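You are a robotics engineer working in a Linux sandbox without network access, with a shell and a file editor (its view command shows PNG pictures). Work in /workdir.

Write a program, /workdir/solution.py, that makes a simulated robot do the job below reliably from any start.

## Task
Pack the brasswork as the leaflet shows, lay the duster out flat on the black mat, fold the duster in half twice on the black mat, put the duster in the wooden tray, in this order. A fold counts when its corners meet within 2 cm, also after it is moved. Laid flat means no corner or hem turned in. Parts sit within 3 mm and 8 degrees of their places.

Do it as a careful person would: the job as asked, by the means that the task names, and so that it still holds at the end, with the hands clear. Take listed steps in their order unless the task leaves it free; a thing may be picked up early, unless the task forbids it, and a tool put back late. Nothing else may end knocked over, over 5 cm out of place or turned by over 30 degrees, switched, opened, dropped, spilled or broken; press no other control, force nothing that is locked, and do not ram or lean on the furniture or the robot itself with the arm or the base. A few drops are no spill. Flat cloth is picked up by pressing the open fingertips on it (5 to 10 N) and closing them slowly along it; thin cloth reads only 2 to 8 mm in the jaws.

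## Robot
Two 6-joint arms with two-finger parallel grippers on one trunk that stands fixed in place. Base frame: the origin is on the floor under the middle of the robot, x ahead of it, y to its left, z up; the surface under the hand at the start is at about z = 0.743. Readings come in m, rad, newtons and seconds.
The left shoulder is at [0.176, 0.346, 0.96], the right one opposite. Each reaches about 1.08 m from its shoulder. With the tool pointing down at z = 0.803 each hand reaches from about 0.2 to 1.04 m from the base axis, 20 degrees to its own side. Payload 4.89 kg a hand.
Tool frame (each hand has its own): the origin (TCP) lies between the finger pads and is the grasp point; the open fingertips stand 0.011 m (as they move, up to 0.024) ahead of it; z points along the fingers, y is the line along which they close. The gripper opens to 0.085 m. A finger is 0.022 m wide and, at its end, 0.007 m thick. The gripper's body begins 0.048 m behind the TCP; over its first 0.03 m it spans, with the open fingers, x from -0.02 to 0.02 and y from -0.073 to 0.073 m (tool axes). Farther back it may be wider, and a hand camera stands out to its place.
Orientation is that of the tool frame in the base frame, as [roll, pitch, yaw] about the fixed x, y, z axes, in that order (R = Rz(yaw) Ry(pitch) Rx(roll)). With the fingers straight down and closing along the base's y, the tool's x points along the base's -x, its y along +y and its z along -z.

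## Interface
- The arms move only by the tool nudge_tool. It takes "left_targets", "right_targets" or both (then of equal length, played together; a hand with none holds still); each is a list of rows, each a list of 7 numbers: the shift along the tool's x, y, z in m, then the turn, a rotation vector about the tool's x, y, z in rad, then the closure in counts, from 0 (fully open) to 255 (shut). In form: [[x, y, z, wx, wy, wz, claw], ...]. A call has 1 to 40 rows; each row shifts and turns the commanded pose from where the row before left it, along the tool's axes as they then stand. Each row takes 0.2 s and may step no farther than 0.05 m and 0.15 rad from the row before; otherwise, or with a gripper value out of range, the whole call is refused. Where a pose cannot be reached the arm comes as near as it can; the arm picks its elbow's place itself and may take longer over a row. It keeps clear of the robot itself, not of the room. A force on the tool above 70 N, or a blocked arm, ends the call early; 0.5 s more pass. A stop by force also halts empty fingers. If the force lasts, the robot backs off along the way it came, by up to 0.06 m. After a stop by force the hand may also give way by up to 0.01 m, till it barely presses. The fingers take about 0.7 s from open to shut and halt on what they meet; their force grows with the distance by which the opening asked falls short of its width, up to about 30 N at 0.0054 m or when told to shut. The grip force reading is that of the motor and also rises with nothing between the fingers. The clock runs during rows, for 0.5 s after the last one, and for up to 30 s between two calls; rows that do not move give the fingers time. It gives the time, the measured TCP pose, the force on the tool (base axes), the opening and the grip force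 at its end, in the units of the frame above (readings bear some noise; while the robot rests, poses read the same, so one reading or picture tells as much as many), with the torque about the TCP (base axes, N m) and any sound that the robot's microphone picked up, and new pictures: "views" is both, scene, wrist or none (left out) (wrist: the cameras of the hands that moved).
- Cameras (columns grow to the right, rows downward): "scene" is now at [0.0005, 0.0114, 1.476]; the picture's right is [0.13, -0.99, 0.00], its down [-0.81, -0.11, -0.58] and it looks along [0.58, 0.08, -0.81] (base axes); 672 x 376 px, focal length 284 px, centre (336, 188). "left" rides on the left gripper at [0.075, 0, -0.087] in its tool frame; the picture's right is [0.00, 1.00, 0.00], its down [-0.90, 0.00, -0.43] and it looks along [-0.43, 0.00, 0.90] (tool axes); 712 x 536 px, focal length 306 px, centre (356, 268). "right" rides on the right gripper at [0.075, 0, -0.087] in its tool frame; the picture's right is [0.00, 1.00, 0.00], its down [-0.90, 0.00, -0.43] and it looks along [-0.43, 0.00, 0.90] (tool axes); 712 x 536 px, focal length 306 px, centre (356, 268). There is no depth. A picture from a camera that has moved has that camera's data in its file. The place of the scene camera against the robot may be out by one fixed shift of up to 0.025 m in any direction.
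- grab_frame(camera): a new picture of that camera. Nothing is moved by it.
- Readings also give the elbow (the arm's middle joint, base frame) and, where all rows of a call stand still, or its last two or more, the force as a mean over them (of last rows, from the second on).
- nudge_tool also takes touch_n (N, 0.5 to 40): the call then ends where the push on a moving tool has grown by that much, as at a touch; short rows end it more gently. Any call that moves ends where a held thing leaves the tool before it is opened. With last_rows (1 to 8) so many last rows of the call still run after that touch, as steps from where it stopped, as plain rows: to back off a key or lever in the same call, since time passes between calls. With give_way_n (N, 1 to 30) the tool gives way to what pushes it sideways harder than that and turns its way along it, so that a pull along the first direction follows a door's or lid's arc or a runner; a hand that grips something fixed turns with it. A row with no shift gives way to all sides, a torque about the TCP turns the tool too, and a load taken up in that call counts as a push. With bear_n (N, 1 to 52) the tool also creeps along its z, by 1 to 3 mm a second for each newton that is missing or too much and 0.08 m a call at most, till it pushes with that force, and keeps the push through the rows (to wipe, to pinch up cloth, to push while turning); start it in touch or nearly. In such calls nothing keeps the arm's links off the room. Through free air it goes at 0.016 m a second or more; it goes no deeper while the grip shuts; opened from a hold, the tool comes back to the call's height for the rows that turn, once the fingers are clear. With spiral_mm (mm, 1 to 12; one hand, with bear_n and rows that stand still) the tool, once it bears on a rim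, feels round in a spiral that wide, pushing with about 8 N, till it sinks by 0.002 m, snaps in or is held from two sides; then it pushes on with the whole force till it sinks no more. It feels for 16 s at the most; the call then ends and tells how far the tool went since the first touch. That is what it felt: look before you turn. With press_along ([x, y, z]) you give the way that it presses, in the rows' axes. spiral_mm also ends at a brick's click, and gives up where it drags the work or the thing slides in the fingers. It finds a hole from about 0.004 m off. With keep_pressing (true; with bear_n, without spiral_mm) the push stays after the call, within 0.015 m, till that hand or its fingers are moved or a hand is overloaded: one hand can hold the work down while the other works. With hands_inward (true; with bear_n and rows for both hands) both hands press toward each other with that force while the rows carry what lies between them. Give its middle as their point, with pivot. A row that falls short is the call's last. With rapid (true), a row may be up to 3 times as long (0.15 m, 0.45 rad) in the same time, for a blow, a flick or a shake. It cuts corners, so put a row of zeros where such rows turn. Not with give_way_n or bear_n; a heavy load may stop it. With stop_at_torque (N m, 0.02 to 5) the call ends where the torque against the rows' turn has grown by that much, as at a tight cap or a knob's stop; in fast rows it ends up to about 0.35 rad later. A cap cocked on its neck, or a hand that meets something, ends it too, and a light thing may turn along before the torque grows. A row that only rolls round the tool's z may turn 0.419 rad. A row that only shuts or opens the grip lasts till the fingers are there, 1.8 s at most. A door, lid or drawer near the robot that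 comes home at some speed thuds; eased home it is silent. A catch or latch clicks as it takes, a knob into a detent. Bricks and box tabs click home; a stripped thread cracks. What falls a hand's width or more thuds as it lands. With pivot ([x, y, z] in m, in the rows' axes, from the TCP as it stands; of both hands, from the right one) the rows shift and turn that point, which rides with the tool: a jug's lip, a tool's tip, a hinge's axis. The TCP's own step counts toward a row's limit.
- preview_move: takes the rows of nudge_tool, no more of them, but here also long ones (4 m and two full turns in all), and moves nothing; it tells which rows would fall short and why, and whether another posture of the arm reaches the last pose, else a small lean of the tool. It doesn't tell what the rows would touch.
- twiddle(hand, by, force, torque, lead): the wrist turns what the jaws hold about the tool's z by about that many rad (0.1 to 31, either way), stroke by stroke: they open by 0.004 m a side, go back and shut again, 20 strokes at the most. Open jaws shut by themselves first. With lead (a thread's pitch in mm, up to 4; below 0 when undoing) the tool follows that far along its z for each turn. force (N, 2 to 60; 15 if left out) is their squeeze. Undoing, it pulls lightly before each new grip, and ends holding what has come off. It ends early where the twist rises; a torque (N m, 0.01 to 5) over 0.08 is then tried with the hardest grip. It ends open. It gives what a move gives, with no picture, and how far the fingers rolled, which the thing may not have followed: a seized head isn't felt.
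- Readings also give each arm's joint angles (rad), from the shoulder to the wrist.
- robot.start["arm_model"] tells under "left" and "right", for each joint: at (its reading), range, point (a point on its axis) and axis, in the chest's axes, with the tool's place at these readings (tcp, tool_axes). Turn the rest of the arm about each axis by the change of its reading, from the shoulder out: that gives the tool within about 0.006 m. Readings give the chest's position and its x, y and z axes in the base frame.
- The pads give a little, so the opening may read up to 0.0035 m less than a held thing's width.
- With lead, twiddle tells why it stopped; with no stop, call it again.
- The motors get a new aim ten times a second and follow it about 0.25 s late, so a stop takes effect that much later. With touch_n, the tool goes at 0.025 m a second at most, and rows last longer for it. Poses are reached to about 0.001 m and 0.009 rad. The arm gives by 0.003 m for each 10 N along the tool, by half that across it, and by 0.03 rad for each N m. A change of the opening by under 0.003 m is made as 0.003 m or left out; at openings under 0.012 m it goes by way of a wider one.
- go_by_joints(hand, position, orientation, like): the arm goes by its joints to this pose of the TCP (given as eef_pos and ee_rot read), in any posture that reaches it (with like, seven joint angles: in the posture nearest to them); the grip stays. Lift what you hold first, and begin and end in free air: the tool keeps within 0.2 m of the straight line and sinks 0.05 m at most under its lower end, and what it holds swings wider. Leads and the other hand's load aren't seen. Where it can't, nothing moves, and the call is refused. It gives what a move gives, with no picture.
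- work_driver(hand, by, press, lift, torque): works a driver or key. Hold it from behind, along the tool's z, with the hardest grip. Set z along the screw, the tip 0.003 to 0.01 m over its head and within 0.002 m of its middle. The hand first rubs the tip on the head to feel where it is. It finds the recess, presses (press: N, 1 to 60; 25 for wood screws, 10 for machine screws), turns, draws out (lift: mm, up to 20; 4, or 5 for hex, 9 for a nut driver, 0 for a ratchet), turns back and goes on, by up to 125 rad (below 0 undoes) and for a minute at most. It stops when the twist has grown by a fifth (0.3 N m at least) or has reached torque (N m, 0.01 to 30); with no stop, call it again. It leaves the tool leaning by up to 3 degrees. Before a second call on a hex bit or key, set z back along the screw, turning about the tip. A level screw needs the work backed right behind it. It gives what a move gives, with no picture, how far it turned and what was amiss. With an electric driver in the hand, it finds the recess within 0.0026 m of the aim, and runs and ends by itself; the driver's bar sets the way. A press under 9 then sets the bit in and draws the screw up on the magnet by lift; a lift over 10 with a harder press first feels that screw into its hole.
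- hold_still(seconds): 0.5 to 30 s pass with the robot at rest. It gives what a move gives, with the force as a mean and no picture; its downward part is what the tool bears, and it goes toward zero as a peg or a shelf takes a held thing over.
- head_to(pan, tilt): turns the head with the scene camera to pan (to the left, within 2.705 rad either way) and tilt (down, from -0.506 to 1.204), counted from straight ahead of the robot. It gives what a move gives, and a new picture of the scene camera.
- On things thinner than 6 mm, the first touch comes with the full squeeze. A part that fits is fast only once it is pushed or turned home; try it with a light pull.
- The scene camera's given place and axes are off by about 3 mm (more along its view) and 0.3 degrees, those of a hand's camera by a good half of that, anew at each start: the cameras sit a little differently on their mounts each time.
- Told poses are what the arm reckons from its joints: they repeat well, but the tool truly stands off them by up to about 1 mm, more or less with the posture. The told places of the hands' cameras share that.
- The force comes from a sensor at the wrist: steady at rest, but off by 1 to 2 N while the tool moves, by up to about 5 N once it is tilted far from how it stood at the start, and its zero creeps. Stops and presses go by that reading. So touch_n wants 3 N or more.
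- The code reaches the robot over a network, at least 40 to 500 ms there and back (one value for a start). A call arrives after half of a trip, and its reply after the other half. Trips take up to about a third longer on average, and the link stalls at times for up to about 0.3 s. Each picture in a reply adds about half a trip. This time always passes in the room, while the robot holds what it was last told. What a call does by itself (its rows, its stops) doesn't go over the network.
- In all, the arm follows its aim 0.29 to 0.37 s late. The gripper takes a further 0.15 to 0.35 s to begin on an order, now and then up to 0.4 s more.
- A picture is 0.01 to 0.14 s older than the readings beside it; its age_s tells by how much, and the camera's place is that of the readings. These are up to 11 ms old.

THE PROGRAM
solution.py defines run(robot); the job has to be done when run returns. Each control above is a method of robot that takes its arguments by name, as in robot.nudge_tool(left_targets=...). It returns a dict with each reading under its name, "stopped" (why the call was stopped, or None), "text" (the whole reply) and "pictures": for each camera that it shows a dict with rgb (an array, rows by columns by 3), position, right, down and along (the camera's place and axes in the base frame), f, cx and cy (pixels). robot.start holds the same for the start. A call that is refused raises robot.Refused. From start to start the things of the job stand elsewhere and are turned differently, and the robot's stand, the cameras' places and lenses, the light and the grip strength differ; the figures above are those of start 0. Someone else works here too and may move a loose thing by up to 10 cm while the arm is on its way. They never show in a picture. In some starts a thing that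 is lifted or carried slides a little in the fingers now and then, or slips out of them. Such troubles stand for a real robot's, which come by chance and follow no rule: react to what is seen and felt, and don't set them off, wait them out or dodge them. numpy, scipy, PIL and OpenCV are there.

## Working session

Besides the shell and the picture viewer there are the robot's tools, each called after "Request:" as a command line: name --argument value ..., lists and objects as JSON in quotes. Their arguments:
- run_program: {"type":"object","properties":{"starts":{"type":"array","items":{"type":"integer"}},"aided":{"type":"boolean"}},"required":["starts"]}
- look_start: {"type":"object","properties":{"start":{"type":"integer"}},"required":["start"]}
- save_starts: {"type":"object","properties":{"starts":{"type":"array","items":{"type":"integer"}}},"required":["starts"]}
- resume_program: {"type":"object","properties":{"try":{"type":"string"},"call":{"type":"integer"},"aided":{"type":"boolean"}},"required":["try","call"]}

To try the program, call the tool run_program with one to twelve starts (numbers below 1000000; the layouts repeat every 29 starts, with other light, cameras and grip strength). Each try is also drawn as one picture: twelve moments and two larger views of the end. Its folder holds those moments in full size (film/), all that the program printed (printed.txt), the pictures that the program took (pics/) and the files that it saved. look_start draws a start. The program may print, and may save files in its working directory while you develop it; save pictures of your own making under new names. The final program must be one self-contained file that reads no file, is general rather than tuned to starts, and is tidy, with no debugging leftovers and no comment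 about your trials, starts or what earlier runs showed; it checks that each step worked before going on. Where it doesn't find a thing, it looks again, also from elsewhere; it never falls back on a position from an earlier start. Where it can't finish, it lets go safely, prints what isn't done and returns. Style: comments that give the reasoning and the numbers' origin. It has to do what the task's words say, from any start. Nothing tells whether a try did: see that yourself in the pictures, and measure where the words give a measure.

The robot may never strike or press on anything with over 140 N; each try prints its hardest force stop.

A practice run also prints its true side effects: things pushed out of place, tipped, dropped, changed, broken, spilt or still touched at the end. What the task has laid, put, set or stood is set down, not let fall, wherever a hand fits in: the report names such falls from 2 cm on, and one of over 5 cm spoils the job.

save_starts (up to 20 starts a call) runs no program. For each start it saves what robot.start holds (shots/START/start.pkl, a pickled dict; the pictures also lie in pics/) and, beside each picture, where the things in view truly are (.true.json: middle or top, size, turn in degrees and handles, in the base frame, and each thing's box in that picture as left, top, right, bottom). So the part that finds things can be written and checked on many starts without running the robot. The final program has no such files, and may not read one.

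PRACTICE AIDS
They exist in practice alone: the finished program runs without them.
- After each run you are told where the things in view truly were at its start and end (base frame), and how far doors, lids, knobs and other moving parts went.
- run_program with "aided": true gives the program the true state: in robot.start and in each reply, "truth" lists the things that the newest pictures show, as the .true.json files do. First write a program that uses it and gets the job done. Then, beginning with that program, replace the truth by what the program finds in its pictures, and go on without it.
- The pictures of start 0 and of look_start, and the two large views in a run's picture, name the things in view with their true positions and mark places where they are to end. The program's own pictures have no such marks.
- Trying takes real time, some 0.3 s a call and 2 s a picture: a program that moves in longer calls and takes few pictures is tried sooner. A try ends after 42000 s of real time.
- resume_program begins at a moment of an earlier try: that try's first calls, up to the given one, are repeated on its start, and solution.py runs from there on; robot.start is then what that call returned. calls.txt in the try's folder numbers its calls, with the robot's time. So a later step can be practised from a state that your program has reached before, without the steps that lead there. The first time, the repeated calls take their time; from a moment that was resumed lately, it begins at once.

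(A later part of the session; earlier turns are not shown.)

```bash
cd /workdir; wc -l src/*.py dev/*.py; cat src/f_duster.py
```

```text
   236 src/a_core.py
    83 src/b_see.py
   347 src/c_shapes.py
   379 src/d_brass.py
    70 src/e_outline.py
   554 src/f_duster.py
    42 src/g_run.py
   147 dev/base0.py
    46 dev/cl.py
    16 dev/drg.py
    26 dev/e1.py
    37 dev/e10.py
    38 dev/e11.py
    24 dev/e12.py
     4 dev/e2.py
    27 dev/e3.py
    17 dev/e4.py
    29 dev/e5.py
     8 dev/e6.py
    34 dev/e7.py
    35 dev/e8.py
    34 dev/e9.py
    16 dev/endc.py
    12 dev/f1.py
    23 dev/fix.py
    14 dev/geo.py
    66 dev/harness.py
    16 dev/ins.py
    17 dev/it.py
    10 dev/lay.py
    17 dev/lib.py
     7 dev/logwrap.py
    27 dev/mc.py
    27 dev/mc2.py
    15 dev/miss.py
    71 dev/mock.py
    13 dev/mont.py
    24 dev/off.py
    65 dev/p1.py
    39 dev/p2.py
    29 dev/p3.py
    15 dev/p4.py
    12 dev/pk.py
    11 dev/pk2.py
    12 dev/rel.py
    13 dev/res.py
    20 dev/sheet.py
    21 dev/stat.py
    11 dev/stat2.py
     9 dev/stat3.py
    20 dev/steps.py
    18 dev/stw.py
    13 dev/stw2.py
    17 dev/stw3.py
    21 dev/stw4.py
    15 dev/t.py
    21 dev/t2.py
    10 dev/t3.py
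    20 dev/t4.py
    20 dev/t5.py
    12 dev/t6.py
    12 dev/t7.py
    15 dev/tips.py
    21 dev/tk.py
    15 dev/tk1.py
    15 dev/tk2.py
    13 dev/trim.py
    23 dev/v1.py
    10 dev/v2.py
    15 dev/v3.py
     8 dev/v4.py
    15 dev/v5.py
    21 dev/v6.py
    16 dev/v7.py
  3251 total


# ----------------------------------------------------------------------- handling the duster

PRESS_N = 7        # within the 5 to 10 N at which the fingertips hold cloth
OVER_Z = 0.84      # with the TCP this high the fingertips pass over the tray and a rumpled duster
LAYER = 0.0017     # what a layer of cloth measures under a fingertip
STILL = [0] * 6
INNER, OUTER = 1, -1
# The left, near, far and right edge, each by its ends for the left hand and for the right.
EDGES = [[NEAR_LEFT, FAR_LEFT], [NEAR_LEFT, NEAR_RIGHT], [FAR_LEFT, FAR_RIGHT], [NEAR_RIGHT, FAR_RIGHT]]


@dataclass
class Gather:
    """How an edge of the duster is taken."""
    layers: int
    tab: float    # from the edge to the finger that pins the cloth
    force: float  # shared by the two fingertips
    eased: float  # the opening from which the push is eased


# The tab is the pad's length, and more for the bulge of a fold. More layers jam at a wider opening;
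# the thick edge is round and can't get under a finger.
SINGLE, DOUBLE, THICK = Gather(1, 0.035, 12, 0.013), Gather(2, 0.043, 12, 0.023), Gather(4, 0.065, 14, 0.0)


@dataclass
class Fold:
    """How the hands carry two corners over to two others. Pairs are for the right hand and the left."""
    gather: Gather
    corners: tuple  # (from, to)
    along: tuple    # how far from its corner a hand takes the edge
    short: tuple    # it stops this far short, since the edge springs forward when it is let go
    pitch: tuple    # keeps the wrists apart where the hands are close
    arc: float      # the way's height: about half the length that is carried, so that the rest lies still
    gap: float      # the opening that lets the edge out
    stagger: float  # the top layer is laid this far to the left


# The stagger bares the lower layer's edge, so that a finger catches both for the second fold. It also
# makes up for the longer way that the outer layer then takes round that fold.
HALF = Fold(SINGLE, ((FAR_RIGHT, NEAR_RIGHT), (FAR_LEFT, NEAR_LEFT)), along=(0.07, 0.07), short=(0.008, 0.001),
            pitch=(0.0, 0.0), arc=0.085, gap=0.035, stagger=0.007)
QUARTER = Fold(DOUBLE, ((NEAR_RIGHT, NEAR_LEFT), (FAR_RIGHT, FAR_LEFT)), along=(0.06, 0.025), short=(0.003, 0.003),
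               pitch=(0.32, -0.26), arc=0.11, gap=0.045, stagger=0.0)


@dataclass
class Hold:
    """A hand's hold on an edge: one finger pins the cloth, and the other sweeps the edge up to it."""
    hand: str
    pin: np.ndarray     # where the inner finger stands
    inward: np.ndarray  # from the edge into the cloth
    pitch: float        # keeps two hands' wrists apart

    def pose(self, tip, gap, lean, finger=INNER):
        """The tool's pose with this finger's tip at tip and the wrist leaning inward by lean."""
        middle = heading(self.hand, self.pin)
        yaw = middle + wrap(bearing(self.inward) + np.pi / 2 - middle, np.pi)
        rotation = Rotation.from_rotvec(np.cross(UP, at(self.inward, 0)) * lean) * down(yaw, self.pitch)
        side = finger * np.sign(rotation.apply([0, 1, 0])[:2] @ self.inward)
        height = tip[2] - fingertip(rotation, gap, side)[2]
        return at(tip - rotation.apply([0, side * gap / 2, tip_length(gap)]), height), rotation


class Duster:
    """Both hands lay the duster on the mat and fold it; the right one takes it to the tray."""

    def __init__(self, arms):
        self.arms = arms
        self.mat = None
        self.tray = None
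        self.doubts = []  # what was measured outside the task's limits

    # Looking

    def parked(self, hand):
        side = 0.40 if hand == LEFT else -0.44
        return at([max(self.mat.foot[0] - 0.05, 0.5), self.mat.foot[1] + side], 1.0), down()

    def stand(self, hand, position, rotation):
        """Brings the open hand to this pose and the other one out of its way; returns whether it could."""
        goals = {own: (position, rotation) if own == hand else self.parked(own)
                 for own in ((LEFT, RIGHT) if self.mat else (hand,))}
        self.arms.claw[hand] = 0
        return self.arms.withdraw(goals, CLEAR_Z) is None

    def look_at(self, hand, xy, half):
        """A picture that takes in half on either side of xy along x."""
        for pitch in (0.15, -0.1, -0.3):  # the later ones keep the arm farther from the body
            # Over the fingers, an upright hand's camera sees from 0.27 rad behind to 0.58 ahead of straight down.
            near, far = np.tan(pitch + np.array([-0.27, 0.58]))
            rotation = down(0, pitch)
            position = at(xy, CLOTH_Z) + half / (far - near) * np.array([-near - far, 0, 2.04]) - rotation.apply(CAMERA)
            while spare_reach(hand, position, rotation) < 0.015 and np.linalg.norm(position[:2] - ARM_AXIS[hand]) > 0.6:
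                position += [-0.003, 0.01 * np.sign(ARM_AXIS[hand][1] - position[1]), 0]
            if spare_reach(hand, position, rotation) > 0.015 and self.stand(hand, position, rotation):
                break
        return self.arms.look(hand)

    def look_close(self, xy, outward):
        """A close picture of a corner from outside it, from where each layer's edge shows as a dark line."""
        for pitch, hand in product((0.1, -0.15), (LEFT, RIGHT) if xy[1] > self.mat.foot[1] - 0.27 else (RIGHT,)):
            position, rotation = at(xy - 0.01 * outward, MAT_Z + 0.065), down(bearing(-outward), pitch)
            if spare_reach(hand, position, rotation) > 0.03 and self.stand(hand, position, rotation):
                return self.arms.look(hand)
        raise Trouble("no hand gets over the duster's corner")

    def locate(self, hand, kind, half, places):
        """Finds the mat or the tray from one of these places, and measures it from where all of it shows."""
        yaws = np.radians(np.arange(-40, 41, 5))
        for xy in places:
            for _ in range(2):
                view = self.look_at(hand, xy, half[0] + 0.04)
                thing = find_flat(view, kind, yaws)
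                if thing is None:
                    break
                border = thing.foot + thing.rotation.apply(np.c_[SQUARE * (half + 0.01), np.zeros(4)])
                if thing.match > 0.6 and view.shows(border):
                    return thing
                xy = thing.foot
        raise Trouble(f"the {kind.name} is not to be seen")

    def find_tray(self):
        places = [self.mat.foot[:2] + offset for offset in ([-0.05, -0.42], [0.08, -0.42], [-0.02, -0.33])]
        self.tray = self.locate(RIGHT, TRAY, TRAY_HALF, places)

    def see(self, xy, half):
        """The duster's whole outline, looked for round xy first."""
        places = [self.mat.foot[:2] + offset for offset in ([0, 0], [0.2, -0.4], [0, -0.4], [0.2, 0])]
        for _ in range(7):
            hand = LEFT if xy[1] > self.mat.foot[1] - 0.12 else RIGHT
            outline = Outline(self.look_at(hand, xy, half))
            found = outline.area > 0.1 * SIDE ** 2
            if found and outline.whole:
                return outline
            if not found and not places:
                break
            xy, half = outline.centre if found else places.pop(0), min(half + 0.04, 0.28)
        raise Trouble("the duster is not to be seen")

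    # Sliding it with shut fingertips

    def has_room(self, hand, position, rotation):
        """In reach, with the gripper's knuckles clear of the leaflet behind the mat's left part, and the
        wrist clear of the wall at the bench's right end."""
        knuckles, wrist = (position - back * rotation.apply(UP) - self.mat.foot for back in (0.08, 0.242))
        return (spare_reach(hand, position, rotation) > 0.012 and (knuckles[0] < 0.19 or knuckles[1] < 0.035)
                and wrist[1] > -0.52)

    def leanings(self, tracks, z):
        """Ways to hold shut fingers along {hand: points}, the best first, each as {hand: poses}.
        Upright or leading fingertips chatter, so the wrist leans ahead as far as the reach allows."""
        ways = []
        for tilt in (0.45, 0.6, 0.3):
            choices = []
            for hand, track in tracks.items():
                choices.append([])
                for yaw in heading(hand, track[0]) + np.linspace(-2.5, 2.5, 13):
                    rotation = down(yaw, tilt)
                    poses = [(at(xy, z) - fingertip(rotation, 0.0, 0), rotation) for xy in track]
                    if all(self.has_room(hand, *pose) for pose in poses):
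                        wrists = np.array([position - 0.242 * rotation.apply(UP) for position, _ in poses])
                        leading = max(toward(yaw) @ unit(track[-1] - track[0]), -0.6)
                        choices[-1].append((leading + 0.1 * abs(yaw - heading(hand, track[0])), wrists, poses))
            for own in product(*choices):
                apart = np.linalg.norm(own[0][1] - own[-1][1], axis=1).min() if len(own) > 1 else 1.0
                cost = sum(choice[0] for choice in own) + 2 * abs(tilt - 0.48) + 20 * max(0.27 - apart, 0)
                ways.append((cost, {hand: choice[2] for hand, choice in zip(tracks, own)}))
        return [poses for _, poses in sorted(ways, key=lambda way: way[0])]

    def slide(self, tracks, layers=1, force=PRESS_N, step=0.02):
        """Presses each hand's fingertips on the cloth and draws them along {hand: points}.
        Returns False if the arms can't get there."""
        arms = self.arms
        aside = {hand: self.parked(hand) for hand in (LEFT, RIGHT) if hand not in tracks}
        if aside:
            arms.withdraw(aside, CLEAR_Z)
        for poses in self.leanings(tracks, MAT_Z + layers * LAYER)[:24:3]:
            if arms.can({hand: [(at(own[0][0], OVER_Z), own[0][1]), *own, (at(own[-1][0], OVER_Z), None)]
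                         for hand, own in poses.items()}):
                break
        else:
            return False
        arms.claw.update({hand: closure(0.012) for hand in poses})  # shut tips would pinch a pleat
        over = {hand: [(at(own[0][0], OVER_Z), own[0][1]), (own[0][0] + 0.008 * UP, None)]
                for hand, own in poses.items()}
        # The last millimetres slowly: the arm's mass makes a hard knock of a quick touch.
        if not (arms.move(over) or arms.move({hand: own[:1] for hand, own in poses.items()}, step=0.002)):
            bear = dict(bear_n=force, press_along=arms.downward(next(iter(poses))))
            arms.send({hand: [STILL + [arms.claw[hand]]] * 3 for hand in poses}, **bear)
            arms.move({hand: [(at(position, arms.position(hand)[2]), None) for position, _ in own[1:]]
                       for hand, own in poses.items()}, step=step, **bear)
        self.lift(poses)
        return True

    def lift(self, hands):
        self.arms.move({hand: [(at(self.arms.position(hand), OVER_Z), None)] for hand in hands}, step=0.03)

    def next_leg(self, outline, goal):
        """Where the duster goes next, and its leading corners (for the left hand and for the right).
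        Cloth slides off the tray's rim but crumples against it. So it goes straight to the left
        till it is past the tray, then forward between the tray and the leaflet."""
        tray_back, tray_side = self.tray.foot[:2] + turned(SQUARE * TRAY_HALF, self.tray.yaw).max(0)
        lane = max(tray_side + 0.005 + SIDE / 2, self.mat.foot[1] - 0.11)
        if outline.corners[NEAR_RIGHT, 1] < tray_side - 0.015:
            near = outline.corners[EDGES[1], 0]
            return np.array([np.clip(tray_back + 0.03, near.mean(), near.max()) + SIDE / 2, lane]), EDGES[0]
        if outline.centre[0] > goal[0] + 0.05:
            return np.array([goal[0], max(lane, min(outline.centre[1], goal[1]))]), EDGES[1]
        return goal, max(EDGES, key=lambda edge: DIAGONALS[edge].sum(0) @ (goal - outline.centre))

    def tow(self, outline, goal, edge):
        """Draws the duster toward goal by this edge, for as far as the fingers can go at once.
        Returns where its middle should then be."""
        shares = np.linspace(0, 1, 41)
        length = np.linalg.norm(goal - outline.centre) + abs(outline.yaw) * SIDE / 2

        def way(point):  # it is turned square over the first two thirds of the way
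            offset = np.exp(-1j * outline.yaw * np.minimum(1.5 * shares, 1)) * complex(*(point - outline.centre))
            return outline.centre + np.outer(shares, goal - outline.centre) + np.c_[offset.real, offset.imag]

        def free(hand, track):
            # A pressing finger jams against the mat's 3 mm edge, so one that starts beside it stays there.
            beside = beyond(self.mat, MAT_HALF, track)
            return (((beside[0] < -0.008) | (beside > 0.02)) & (beyond(self.tray, TRAY_HALF, track) > 0.03)
                    & (np.linalg.norm(track - ARM_AXIS[hand], axis=1) < 1.02))
        start, end = outline.corners[edge]
        outward = unit(start + end - 2 * outline.centre)
        spots = [(along, abs(inset - 0.025),
                  outline.edge(start + along / SIDE * (end - start), outward) - inset * outward)
                 for along, inset in product(np.arange(0.025, SIDE - 0.02, 0.015), (0.014, 0.028))]
        choices = {LEFT: [], RIGHT: []}
        for (along, cost, spot), hand in product(spots, choices):
            share = shares[max(np.argmin(np.r_[free(hand, way(spot)), False]) - 1, 0)]
            # A leading corner that overhangs its finger by much catches on the mat and rolls under.
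            if share * length > min(0.06, 0.7 * length) and (hand == RIGHT or along < 0.06):
                choices[hand].append((share, along, cost, way(spot)))
        # Two fingers near the corners keep the edge taut. One alone serves for a short way only.
< truncated lines 317-374 >
...   outline = self.see(xy, 0.25)
            xy = outline.centre
            # Beyond the far edge a finger has to find room on the mat.
            room = -beyond(self.mat, MAT_HALF, outline.corners[[FAR_LEFT, FAR_RIGHT]]).max()
            if beyond(self.mat, MAT_HALF, outline.points).max() > 0.003 or abs(goal - xy)[1] > 0.03 or room < 0.011:
                xy = self.tow(outline, *self.next_leg(outline, goal))
            elif self.flat(outline):
                return outline
            else:
                self.smooth(outline, inward=repairs == 1)
                repairs += 1
        raise Trouble("the duster would not lie flat on the mat")

    # Taking it by an edge

    def load_share(self, hold):
        """Where the hand bears on the cloth: -1 on its outer finger alone, 1 on its inner one."""
        force, torque = (np.array(self.arms.state[hold.hand + name]) for name in ("_contact_force", "_wrist_torque"))
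        inward, gap = at(hold.inward, 0), self.arms.gap(hold.hand)
        moment = torque @ np.cross(UP, inward) + tip_length(gap) * force @ inward
        return -moment / max(force[2], 3) / (gap / 2 + 0.003)

    def take(self, hold, gather):
        """Gathers the edge into the jaws; returns whether they have cloth."""
        arms, hand, eased = self.arms, hold.hand, gather.eased
        # The outer finger starts beyond the cloth, but on the mat: it would jam against the mat's edge.
        room = -beyond(self.mat, MAT_HALF, hold.pin - gather.tab * hold.inward)
        span = gather.tab + np.clip(room - 0.004, 0.003, 0.009)

        def pose(gap, drop):  # the outer finger stands lower by the cloth's thickness, to catch every layer
            return hold.pose(at(hold.pin, MAT_Z + drop), gap, -min(drop / (gap + 0.007), 0.25))

        def bear(gaps, drop):
            steps = [(arms.position(hand), arms.rotation(hand))] + [pose(gap, drop) for gap in gaps]
            rows = [[*r0.inv().apply((p1 - p0) * [1, 1, 0]), *(r0.inv() * r1).as_rotvec().clip(-0.08, 0.08),
                     closure(gap)] for (p0, r0), (p1, r1), gap in zip(steps, steps[1:], gaps)]
            arms.claw[hand] = closure(gaps[-1])
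            stopped = arms.send({hand: rows}, bear_n=gather.force, press_along=arms.downward(hand))
            return "force" not in (stopped or "") and arms.gap(hand) < gaps[-1] + 0.014  # else a finger has jammed
        drop = gather.layers * LAYER
        position, rotation = pose(span, drop)
        arms.claw[hand] = closure(span)
        way_in = [(at(position, OVER_Z), rotation), (position + 0.02 * UP, None), (position + 0.002 * UP, None)]
        if arms.move({hand: way_in}) or not bear([span] * 7, drop):
            return False
        for change in (0.001, 0.001, 0.0007, 0.0005):
            share = self.load_share(hold)
            if abs(share) < 0.4:
                break
            drop += change * np.sign(share)
            bear([span] * 3, drop)
        # In short calls: the tips swing forward as they shut, and the push is set anew with each call.
        gaps = np.linspace(span, eased, int(np.ceil((span - eased) / (0.0045 if eased else 0.0053))) + 1)[1:]
        if not all(bear(part, drop) for part in np.array_split(gaps, int(np.ceil(len(gaps) / (6 if eased else 7))))):
            return False
        if eased:
            # For the last stretch the pads would jam the cloth on the mat. The arm gives 0.3 mm a newton,
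            # so this takes two thirds of the push off.
            arms.shift({hand: 0.0002 * gather.force * UP})
            way = arms.rotation(hand).inv().apply(at(hold.inward, 0) * (eased - 0.006) / 2 + 0.0004 * UP)
            arms.claw[hand] = closure(0.0)
            arms.send({hand: [[*way / 8, 0, 0, 0, closure(gap)] for gap in np.linspace(eased, 0.0, 9)[1:]]})
        arms.grip([hand], 0.0, rows=2)
        return self.holding([hold])

    def holding(self, holds):
        return all(0.0008 < self.arms.gap(hold.hand) < 0.015 for hold in holds)

    def let_go(self, hand):
        self.arms.grip([hand], 0.035, rows=2)
        self.lift([hand])

    def release(self, holds, tips, gap):
        """Opens away from the outer finger, which now trails: the gathered edge springs out forward."""
        self.arms.claw.update({hold.hand: closure(gap) for hold in holds})
        self.arms.move({hold.hand: [hold.pose(tip, gap, 0.0, OUTER)] for hold, tip in zip(holds, tips)},
                       step=0.006, rest=2)

    def unroll(self, holds, tips, way):
        """The trailing finger sweeps out what has stayed curled, and presses it flat."""
        arms = self.arms
        arms.move({hold.hand: [hold.pose(at(tip + along * hold.inward, MAT_Z + 0.007), arms.gap(hold.hand), -0.1, OUTER)
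                               for along in (0, way)] for hold, tip in zip(holds, tips)}, step=0.008)
        arms.send({hold.hand: [STILL + [arms.claw[hold.hand]]] * 7 for hold in holds}, bear_n=PRESS_N)

    def put_back(self, holds):
        """Lays a held edge down at its pin; it springs nearly flat as the outer finger opens."""
        arms, level = self.arms, MAT_Z + 0.009
        arms.move({hold.hand: [hold.pose(at(hold.pin, level), min(arms.gap(hold.hand), 0.04), 0.0)] for hold in holds},
                  step=0.015)
        arms.claw.update({hold.hand: closure(0.045) for hold in holds})
        arms.move({hold.hand: [hold.pose(at(hold.pin, level), 0.045, 0.0)] for hold in holds}, step=0.006, rest=2)
        self.lift([hold.hand for hold in holds])

    def left_behind(self, hold, corner, along):
        """Whether cloth still lies within 45 mm of where this corner's edge was: a layer was missed."""
        view = self.arms.look(hold.hand)
        deep, aside = np.meshgrid(np.arange(0, 0.045, 0.002), np.arange(0, 0.12, 0.002))
        points = corner + deep[..., None] * hold.inward + aside[..., None] * along
        return view.sample(view.yellow, np.dstack([points, np.full(deep.shape, CLOTH_Z)])).sum() > 20

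    # Folding

    def fold(self, outline, fold):
        """Makes this fold; returns False, with the edge back in its place, if the hands lost or missed it."""
        arms, tab, layers = self.arms, fold.gather.tab, fold.gather.layers
        (a, a2), (b, b2) = (outline.corners[list(pair)] for pair in fold.corners)
        inward = unit(a2 + b2 - a - b)
        holds, ends = [], []
        for k, (hand, corner, other, target, other_target) in enumerate([(RIGHT, a, b, a2, b2), (LEFT, b, a, b2, a2)]):
            edge = outline.edge(corner + fold.along[k] * unit(other - corner), -inward)
            holds.append(Hold(hand, edge + tab * inward, inward, fold.pitch[k]))
            ends.append(target + fold.along[k] * unit(other_target - target) - inward * (tab + fold.short[k])
                        + fold.stagger * unit(b2 - a2))
        if fold is QUARTER:
            arms.withdraw({LEFT: self.parked(LEFT)}, CLEAR_Z)
        for count, hold in enumerate(holds):
            if not self.take(hold, fold.gather):
                self.put_back(holds[:count + 1])
                return False
        low = 0.006 + 0.004 * layers  # the fingertips end just clear of the layers under them

        def pose(hold, end, share):
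            height = share * low + 0.005 * (share < 1) + fold.arc * np.sin(np.pi * share)
            return hold.pose(at(hold.pin + share * (end - hold.pin), MAT_Z + height), 0.0, -0.25 * (1 - share))

        def carry(eighths):
            arms.move({hold.hand: [pose(hold, end, k / 8) for k in eighths] for hold, end in zip(holds, ends)},
                      step=0.018)
        for stage in ([1, 2], [3, 4, 5], [6, 7, 8]):
            carry(stage)
            missed = fold is QUARTER and stage[0] == 1 and self.left_behind(holds[0], a, unit(b - a))
            if missed or not self.holding(holds):
                carry(range(stage[-1] - 1, 0, -1))
                self.put_back(holds)
                return False
        self.release(holds, [at(end, MAT_Z + low) for end in ends], fold.gap)
        if fold is HALF:  # on the second fold it would push the top layers out of line
            self.unroll(holds, ends, tab + 0.002)
        self.lift([RIGHT, LEFT])
        return True

    def corners(self, near, outward, layers):
        """The top layer's tip and the whole stack's tip at this corner of the folded duster."""
        return layer_corners(self.look_close(near, outward), near, outward, MAT_Z + layers * LAYER)

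    def drag(self, spot, way, layers):
        """Draws the top layer this way with a touch so light that the lowest one stays on the mat."""
        hands = (LEFT, RIGHT) if spot[1] > self.mat.foot[1] - 0.05 else (RIGHT, LEFT)
        return any(self.slide({hand: [spot, spot + way]}, layers, force=4, step=0.005) for hand in hands)

    def judge(self, when, *corners):
        apart = max(np.linalg.norm(one - other) for one, other in product(corners, corners))
        if apart > 0.02:
            self.doubts.append(f"{when} the duster's corners are {100 * apart:.1f} cm apart")

    def see_folded(self, xy, width, half):
        """The outline of the folded duster, which has to be half as deep as the open one and this wide."""
        outline = self.see(xy, half)
        size = np.ptp(turned(outline.points, -outline.yaw), axis=0)
        if np.abs(size - [SIDE / 2, width]).max() > 0.06:
            raise Trouble("the duster's fold has not held")
        return outline

    def fold_in_half(self, flat):
        """Folds the far edge onto the near one; returns the outline."""
        for _ in range(3):
            if self.fold(flat, HALF):
                break
            flat = self.lay_flat(flat.centre)
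        else:
            raise Trouble("the fingers got no hold of the duster's far edge")
        forward, left = toward(flat.yaw), toward(flat.yaw + np.pi / 2)
        # The stagger turns the top layer, which brings its right corner toward the robot.
        for index, expected in ((NEAR_LEFT, 0.001), (NEAR_RIGHT, -0.005)):
            under, outward = flat.corners[index], unit(flat.corners[index] - flat.centre)
            for trims_left in (2, 1, 0):
                top, _ = self.corners(under, outward, 2)
                short = (top - under) @ forward - expected
                lacking = max(HALF.stagger - (top - under) @ left, 0) * (index == NEAR_RIGHT)
                if max(abs(short), lacking) < 0.007 or not trims_left:
                    break
                # Cloth can only be pulled: out by the corner, back from near the fold. A quarter of the way is slack.
                self.drag(top - 0.04 * outward + (0.09 if short < -0.007 else 0) * forward,
                          1.3 * (lacking * left - short * forward), 2)
            self.judge("after the first fold", top, under)
        return self.see_folded(flat.centre - SIDE / 4 * forward, SIDE, 0.17)

    def fold_in_quarters(self, half):
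        """Folds the right edge onto the left one; returns the outline."""
        for _ in range(3):
            if self.fold(half, QUARTER):
                break
            half = self.see_folded(half.centre, SIDE, 0.17)
        else:
            raise Trouble("the fingers got no hold of both layers of the duster")
        forward, left = toward(half.yaw), toward(half.yaw + np.pi / 2)
        under, outward = half.corners[NEAR_LEFT], unit(left - forward)
        top, stack = self.corners(under, outward, 4)
        for trim in range(3):
            # The second layer lies inside the fold and so stands out. It follows the top one for about
            # 0.6 of the way, and is to end no more than 7 mm past the lowest.
            way = under + 0.004 * forward - top
            way -= left * np.clip(0.6 * way @ left + (stack - under) @ left - 0.007, 0, max(way @ left, 0))
            if np.abs([way @ forward, way @ left]).max() < 0.007:
                if trim:
                    break
                way += left * max(0.005 - way @ left, 0)  # one stroke in any case: it lays the curled hem flat
            self.drag(top - 0.04 * outward - (0.09 if way @ left < -0.005 else 0) * left, way, 4)
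            top, stack = self.corners(under, outward, 4)
        self.judge("after the second fold", top, stack, under)
        return self.see_folded(under + SIDE / 4 * (forward - left), SIDE / 2, 0.14)

    # To the tray

    def put_in_tray(self, outline):
        for _ in range(3):
            self.find_tray()
            self.stow(outline)
            outline = self.see(self.tray.foot[:2], 0.14)
            if beyond(self.tray, TRAY_HALF, outline.centre) < -0.04:
                break
        else:
            raise Trouble("the duster is not in the tray")
        for slides_left in (2, 1, 0):
            if beyond(self.tray, TRAY_HALF, outline.points).max() < 0.0:
                break
            if not slides_left:
                raise Trouble("the duster hangs over the tray's rim")
            way = self.tray.foot[:2] - outline.centre  # on the smooth wood it slides as a whole
            self.slide({RIGHT: [outline.centre + way / 2, outline.centre + 1.5 * way]}, 5, step=0.01)
            outline = self.see(self.tray.foot[:2], 0.14)
        outward = turned(unit(DIAGONALS[NEAR_LEFT]), outline.yaw)
        self.judge("in the tray", *self.corners(outline.corners[NEAR_LEFT], outward, 5))

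    def stow(self, outline):
        """Draws the folded duster by its thick edge over the rim and lays it in the middle of the tray."""
        arms = self.arms
        middle = outline.corners[[NEAR_RIGHT, FAR_RIGHT]].mean(0)
        inward = unit(outline.centre - middle)
        here = Hold(RIGHT, outline.edge(middle, -inward) + THICK.tab * inward, inward, 0.0)
        # Lifted, the tab reaches about 15 mm less far than it did flat.
        inward = toward(np.pi / 2 + wrap(self.tray.yaw, np.pi / 2))
        there = Hold(RIGHT, self.tray.foot[:2] - inward * (SIDE / 4 - THICK.tab + 0.015), inward, 0.0)
        arms.withdraw({LEFT: self.parked(LEFT)}, CLEAR_Z)
        if self.take(here, THICK):
            # The jaws have more of the top layer than of the lowest, and would draw it out of line.
            # So the wrist leans over the duster before it lifts: round the sharper bend the top layer stays
            # slack. Only when the duster lies still in the tray does the wrist come upright again.
            # Stages of (hold, how far inward of its pin, height, lean); 87 mm leaves a bight over the rim.
            for stage in ([(here, 0.004, 0.008, 0.0), (here, 0.012, 0.016, 0.6)], [(here, -0.085, 0.087, 0.7)],
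                          [(there, 0.07, 0.087, 0.7), (there, 0.0, 0.022, 0.7)], [(there, 0.012, 0.017, 0.0)]):
                arms.move({RIGHT: [hold.pose(at(hold.pin + along * hold.inward, MAT_Z + height), 0.0, lean)
                                   for hold, along, height, lean in stage]}, step=0.018)
                if not self.holding([here]):
                    break
        self.let_go(RIGHT)
```

```bash
cd /workdir; cat src/a_core.py; cat dev/build.sh; cat dev/cl.py; cat dev/e12.py
```

```text
"""Packs the brasswork, lays the duster flat on the mat, folds it twice and puts it in the tray.

Lengths are in metres in the base frame, unless a table says millimetres. Where things stand is
found in the wrist cameras' pictures; only their shapes, colours and heights are built in.
"""
from dataclasses import dataclass, replace
from itertools import product

import cv2
import numpy as np
from scipy.optimize import minimize
from scipy.spatial.transform import Rotation

LEFT, RIGHT = "left", "right"
UP = np.array([0.0, 0.0, 1.0])
BENCH_Z = 0.740  # the bench's top
MAT_Z = 0.743    # the mat is 3 mm thick


class Trouble(Exception):
    """A step could not be done."""


def unit(vector):
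    return np.asarray(vector, float) / max(np.linalg.norm(vector), 1e-12)


def at(xy, z):
    return np.array([xy[0], xy[1], z], float)


def bearing(vector):
    return float(np.arctan2(vector[1], vector[0]))


def toward(angle):
    return np.array([np.cos(angle), np.sin(angle)])


def wrap(angle, period=2 * np.pi):
    return (angle + period / 2) % period - period / 2


def ramp(value, low, high):
    return np.clip((value - low) / (high - low), 0, 1)


def spin(yaw):
    return Rotation.from_rotvec(UP * yaw)


def turned(xy, angle):
    return np.asarray(xy) @ spin(angle).as_matrix()[:2, :2].T


# ------------------------------------------------------------------------------------ the arms

FINGERS_DOWN = Rotation.from_matrix(np.diag([-1.0, 1.0, -1.0]))
FULL_GAP = 0.085
CAMERA = np.array([0.075, 0.0, -0.087])  # the wrist camera's place in the tool's frame
# From robot.start["arm_model"]: each arm swings about an upright axis, the hand hangs 0.134 m
# inward of the arm's plane, and the last joint turns 3.05 rad either way (less a margin here).
ARM_AXIS = {LEFT: np.array([0.06, 0.42]), RIGHT: np.array([0.06, -0.42])}
HAND_OFFSET = {LEFT: 0.134, RIGHT: -0.134}
SHOULDER_Z = 0.96
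WRIST_RANGE = 3.0


def down(yaw=0.0, pitch=0.0):
    """Fingers down and closing along y, tipped forward by pitch, then turned by yaw."""
    return spin(yaw) * Rotation.from_euler("y", -pitch) * FINGERS_DOWN


def heading(hand, position):
    """The yaw at which the last joint is in the middle of its range."""
    reach = np.asarray(position)[:2] - ARM_AXIS[hand]
    return bearing(reach) + np.arcsin(HAND_OFFSET[hand] / max(np.linalg.norm(reach), 0.15))


def reachable_yaw(hand, position, yaw):
    middle = heading(hand, position)
    return middle + np.clip(wrap(yaw - middle), -WRIST_RANGE, WRIST_RANGE)


def spare_reach(hand, position, rotation):
    """How far the arm is from its limits. Upper arm and forearm are 0.816 m together; from their
    end a 0.1 m link leads to the tool's axis, 0.242 m behind the TCP. With that wrist nearer than
    0.285 m to the arm's axis, a low hand folds the arm against the robot's body."""
    pointing = rotation.apply(UP)
    wrist = position - 0.242 * pointing
    forward = at(toward(heading(hand, wrist)), 0)
    end = wrist - 0.1 * unit(np.cross(pointing, np.cross(UP, forward))) - at(ARM_AXIS[hand], SHOULDER_Z)
    return min(0.816 - np.hypot(end @ forward, end[2]), np.linalg.norm(wrist[:2] - ARM_AXIS[hand]) - 0.285)


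def tip_length(gap):
    """How far the fingertips stand ahead of the TCP: they swing on arcs, 11 mm open to 24 shut."""
    return float(np.interp(gap, [0.0, 0.03, 0.05, 0.07, FULL_GAP], [0.0245, 0.024, 0.022, 0.017, 0.011]))


def fingertip(rotation, gap, side):
    """From the TCP to the lowest corner of one pad's end; side is -1 or 1 along the tool's y."""
    low = np.clip(-rotation.apply([1, 0, 0])[2] / 0.1, -1, 1)
    return rotation.apply([0.011 * low, side * gap / 2, tip_length(gap)])


def closure(gap):
    return float(np.clip(255 * (1 - gap / FULL_GAP), 0, 255))


def between(hand, start, end, step, turn_step):
    """Poses from start to end, one for each row, turning the way that the last joint allows."""
    yaws, leans = [], []
    for position, rotation in (start, end):
        turn = rotation * FINGERS_DOWN.inv()
        middle = heading(hand, position)
        yaws.append(middle + wrap(2 * np.arctan2(*turn.as_quat()[2:]) - middle))
        leans.append(spin(-yaws[-1]) * turn)
    tip = (leans[0].inv() * leans[1]).as_rotvec()
    angle = abs(yaws[1] - yaws[0]) + np.linalg.norm(tip)
    rows = max(np.linalg.norm(end[0] - start[0]) / step, angle / turn_step)

    def pose(share):
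        return (start[0] + share * (end[0] - start[0]),
                spin(yaws[0] + share * (yaws[1] - yaws[0])) * leans[0]
                * Rotation.from_rotvec(share * tip) * FINGERS_DOWN)
    return pose, max(1, int(np.ceil(rows)))


class Arms:
    """Moves the hands to poses of the base frame and keeps the newest readings."""

    def __init__(self, robot):
        self.robot = robot
        self.state = dict(robot.start)
        self.claw = {hand: closure(self.gap(hand)) for hand in (LEFT, RIGHT)}
        self.camera_error = {hand: np.zeros(3) for hand in (LEFT, RIGHT)}

    def position(self, hand):
        return np.array(self.state[hand + "_eef_pos"])

    def rotation(self, hand):
        return Rotation.from_euler("xyz", self.state[hand + "_ee_rot"])

    def gap(self, hand):
        return self.state[hand + "_finger_gap"]

    def downward(self, hand):
        """Straight down, in the tool's axes."""
        return [float(v) for v in self.rotation(hand).inv().apply(-UP)]

    def send(self, rows, **options):
        """Plays {hand: rows}; returns why that was stopped, or None."""
        count = len(next(iter(rows.values())))
        for first in range(0, count, 40):
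            targets = {hand + "_targets": [[float(v) for v in row] for row in own[first:first + 40]]
                       for hand, own in rows.items()}
            self.state.update(self.robot.nudge_tool(**targets, **options))
            if self.state["stopped"]:
                break
        return self.state["stopped"]

    def rows(self, routes, step, turn_step=0.14):
        """Rows for {hand: [(position, rotation or None), ...]}; the hands pass their poses together.
        A row may shift 0.05 m and turn 0.15 rad."""
        last = {hand: (self.position(hand), self.rotation(hand)) for hand in routes}
        rows = {hand: [] for hand in routes}
        for poses in zip(*routes.values()):
            legs = {hand: between(hand, last[hand], (np.asarray(p, float), last[hand][1] if r is None else r),
                                  step, turn_step)
                    for hand, (p, r) in zip(routes, poses)}
            count = max(own for _, own in legs.values())
            for hand, (pose, _) in legs.items():
                for index in range(1, count + 1):
                    (p0, r0), last[hand] = last[hand], pose(index / count)
                    shift, turn = r0.inv().apply(last[hand][0] - p0), r0.inv() * last[hand][1]
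                    rows[hand].append([*shift, *turn.as_rotvec(), self.claw[hand]])
        return rows

    def move(self, routes, step=0.045, rest=0, **options):
        """Follows the routes, then rests for so many rows; returns what went amiss, or None."""
        rows = self.rows(routes, step)
        for hand in rows:
            rows[hand] += [[0] * 6 + [self.claw[hand]]] * rest
        stopped = self.send(rows, **options)
        # A row out of reach ends the call without a stop; under bear_n the height is the robot's affair.
        axes = 2 if "bear_n" in options else 3
        short = any(np.linalg.norm((self.position(hand) - route[-1][0])[:axes]) > 0.008
                    for hand, route in routes.items())
        return stopped or ("out of reach" if short else None)

    def can(self, routes):
        """Whether the arms could follow these routes to their ends."""
        targets = {hand + "_targets": [[float(v) for v in row] for row in own]
                   for hand, own in self.rows(routes, 0.2, 0.45).items()}
        return "fall short" not in self.robot.preview_move(**targets)["text"]

    def go(self, hand, position, rotation=None, **options):
        return self.move({hand: [(position, rotation)]}, **options)

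    def shift(self, offsets, **options):
        return self.move({hand: [(self.position(hand) + offset, None)] for hand, offset in offsets.items()}, **options)

    def travel(self, hand, position, rotation, height, **options):
        """Up to the given height, across, and down to the pose."""
        here = self.position(hand)
        route = [(at(here, height), None)] if here[2] < height - 0.003 else []
        route.append((at(position, max(height, position[2])), rotation))
        if position[2] < height:
            route.append((position, rotation))
        return self.move({hand: route}, **options)

    def withdraw(self, goals, height):
        """Up to the given height and on to {hand: pose}. Where a hand is hemmed in by the other arm
        or by the body, it first steps to its own side or forward."""
        for forward, aside in ((0, 0), (0, 0.05), (0.06, 0), (0.06, 0.1), (-0.05, 0.05)):
            routes = {}
            for hand, goal in goals.items():
                step = [forward, aside * np.sign(ARM_AXIS[hand][1]), 0.02 * bool(forward or aside)]
                first = self.position(hand) + step
                routes[hand] = [(first, None), (at(first, max(first[2], height)), None), goal]
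            if self.can(routes):
                return self.move(routes, rest=2)
        return "out of reach"

    def grip(self, hands, gap, rows=1, **options):
        """Sets the opening; over several rows it changes evenly."""
        plan = {hand: [[0] * 6 + [claw] for claw in np.linspace(self.claw[hand], closure(gap), rows + 1)[1:]]
                for hand in hands}
        self.claw.update({hand: closure(gap) for hand in hands})
        return self.send(plan, **options)

    def look(self, hand):
        picture = self.robot.grab_frame(camera=hand)["pictures"][hand]
        return View(picture, self.rotation(hand).apply(self.camera_error[hand]))

#!/bin/bash
# build.sh [experiment file]
cd /workdir
if [ -z "$1" ]; then cat src/*.py > solution.py; else cat src/*.py dev/harness.py "$@" > solution.py; fi
python -c "import ast;ast.parse(open('solution.py').read())" && python -c "import solution" && date
LAYOUTS = np.array([[0.629, -0.112, 0.891, -0.583], [0.682, -0.125, 1.02, -0.545], [0.67, -0.223, 0.964, -0.677], [0.705, -0.227, 1.088, -0.612], [0.533, -0.141, 0.921, -0.507], [0.63, -0.171, 1.027, -0.516], [0.542, -0.159, 0.946, -0.509], [0.678, -0.157, 1.016, -0.578], [0.607, -0.258, 1.045, -0.565], [0.501, -0.133, 0.878, -0.511], [0.63, -0.224, 1.047, -0.571], [0.739, -0.169, 0.979, -0.643], [0.609, -0.121, 0.961, -0.526], [0.689, -0.176, 1.036, -0.591], [0.556, -0.121, 0.971, -0.464], [0.579, -0.204, 1.041, -0.461], [0.702, -0.192, 0.934, -0.681], [0.598, -0.153, 1.027, -0.467], [0.634, -0.157, 0.967, -0.575], [0.676, -0.209, 1.114, -0.53], [0.643, -0.254, 1.057, -0.587], [0.565, -0.169, 0.906, -0.585], [0.652, -0.131, 1.044, -0.505], [0.718, -0.172, 1.054, -0.584], [0.725, -0.16, 1.064, -0.581], [0.596, -0.236, 1.001, -0.585], [0.481, -0.262, 0.965, -0.47], [0.637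, -0.159, 1.074, -0.469], [0.708, -0.167, 0.923, -0.641]])

def layout():
    C = np.array(true('duster')[0]['own_corners'])
    return int(np.linalg.norm(LAYOUTS - np.r_[C[0, :2], C[2, :2]], axis=1).argmin())
def corners(tag=''):
    d = true('duster')
    if d:
        C = np.array(d[0]['own_corners']); D = np.linalg.norm(C[:, None] - C[None], axis=2) * 1000
        s = ' '.join(str(np.round(c * 1000).astype(int).tolist()) for c in C) + ' top %s open %s' % (d[0]['top_z'], d[0]['lies_open'])
        if d[0]['lies_open'] < 0.7: s += ' MISS 03:%.0f 12:%.0f' % (D[0, 3], D[1, 2])
        if d[0]['lies_open'] < 0.4: s += ' 01:%.0f 23:%.0f max %.0f' % (D[0, 1], D[2, 3], D.max())
        print('DUSTER', tag, s.replace(', ', ',')); return C
SHOT = [0]
_look = Arms.look
def look(self, hand):
    v = _look(self, hand)
    if SHOT[0] >= 0 and getattr(self, 'save', False):
        SHOT[0] += 1; pickle.dump(dict(pic=dict(rgb=v.rgb, position=v.eye, right=v.axes[0], down=v.axes[1], along=v.axes[2], f=v.focal, cx=v.centre[0], cy=v.centre[1]), truth=TRUTH['now']), open('v%02d.pkl' % SHOT[0], 'wb'))
    return v
Arms.look = look
_see = Duster.see
def see(self, *a, **k):
    o = _see(self, *a, **k)
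    print('SEE v%02d' % SHOT[0], ' '.join(str(np.round(c * 1000).astype(int).tolist()) for c in o.corners).replace(', ', ','), 'area %.3f yaw %.2f' % (o.area / SIDE ** 2, o.yaw)); corners(); return o
Duster.see = see
_slide = Duster.slide
def slide(self, tracks, *a, **k):
    print('SLIDE', {h[0]: (np.round(t[0], 3).tolist(), np.round(t[-1], 3).tolist()) for h, t in tracks.items()}, a, k)
    r = _slide(self, tracks, *a, **k); print('SLID', r, {h[0]: np.round(self.arms.rotation(h).apply([0, 0, -1]), 2).tolist() for h in tracks}); return r
Duster.slide = slide
_send = Arms.send
def send(self, rows, **o):
    r = _send(self, rows, **o)
    return r
Arms.send = send
watch(Duster, 'locate', 'take', 'fold', 'stow')
def peek(self, holds, tag):
    for h in holds: self.arms.look(h.hand)
    corners(tag + ' v%02d' % SHOT[0])
Duster.peek = peek

def note(self, hold, tag):
    if getattr(self, 'notes', False):
        self.arms.look(hold.hand); corners('note %s %s v%02d' % (hold.hand[0], tag.replace(' ', ''), SHOT[0]))
Duster.note = note

_corners = Duster.corners
def _c(self, near, outward, layers):
    r = _corners(self, near, outward, layers); print('TIPS', layers, 'near', np.round(near * 1000), 'top', np.round(r[0] * 1000), 'stack', np.round(r[1] * 1000))
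    corners('close %s v%02d' % ({2: 'one' if outward[1] < 0 else 'c3', 4: 'mat', 5: 'tray'}[layers], SHOT[0])); return r
Duster.corners = _c
def mark(name, text):
    f = getattr(Duster, name)
    def g(self, *a):
        print(text); self.arms.save = True; return f(self, *a)
    setattr(Duster, name, g)
mark('fold_in_half', 'FLAT'); mark('fold_in_quarters', 'FOLD1'); mark('put_in_tray', 'FOLD2')
_pack = Packer.pack
def _p(self, mat):
    if BRASS_TOO: _pack(self, mat)
    print('PACKED'); self.arms.save = True
Packer.pack = _p
BRASS_TOO = True
_run = run
@logged
def run(robot):
    print('layout', layout())
    _run(robot)
    print('DONE')
```

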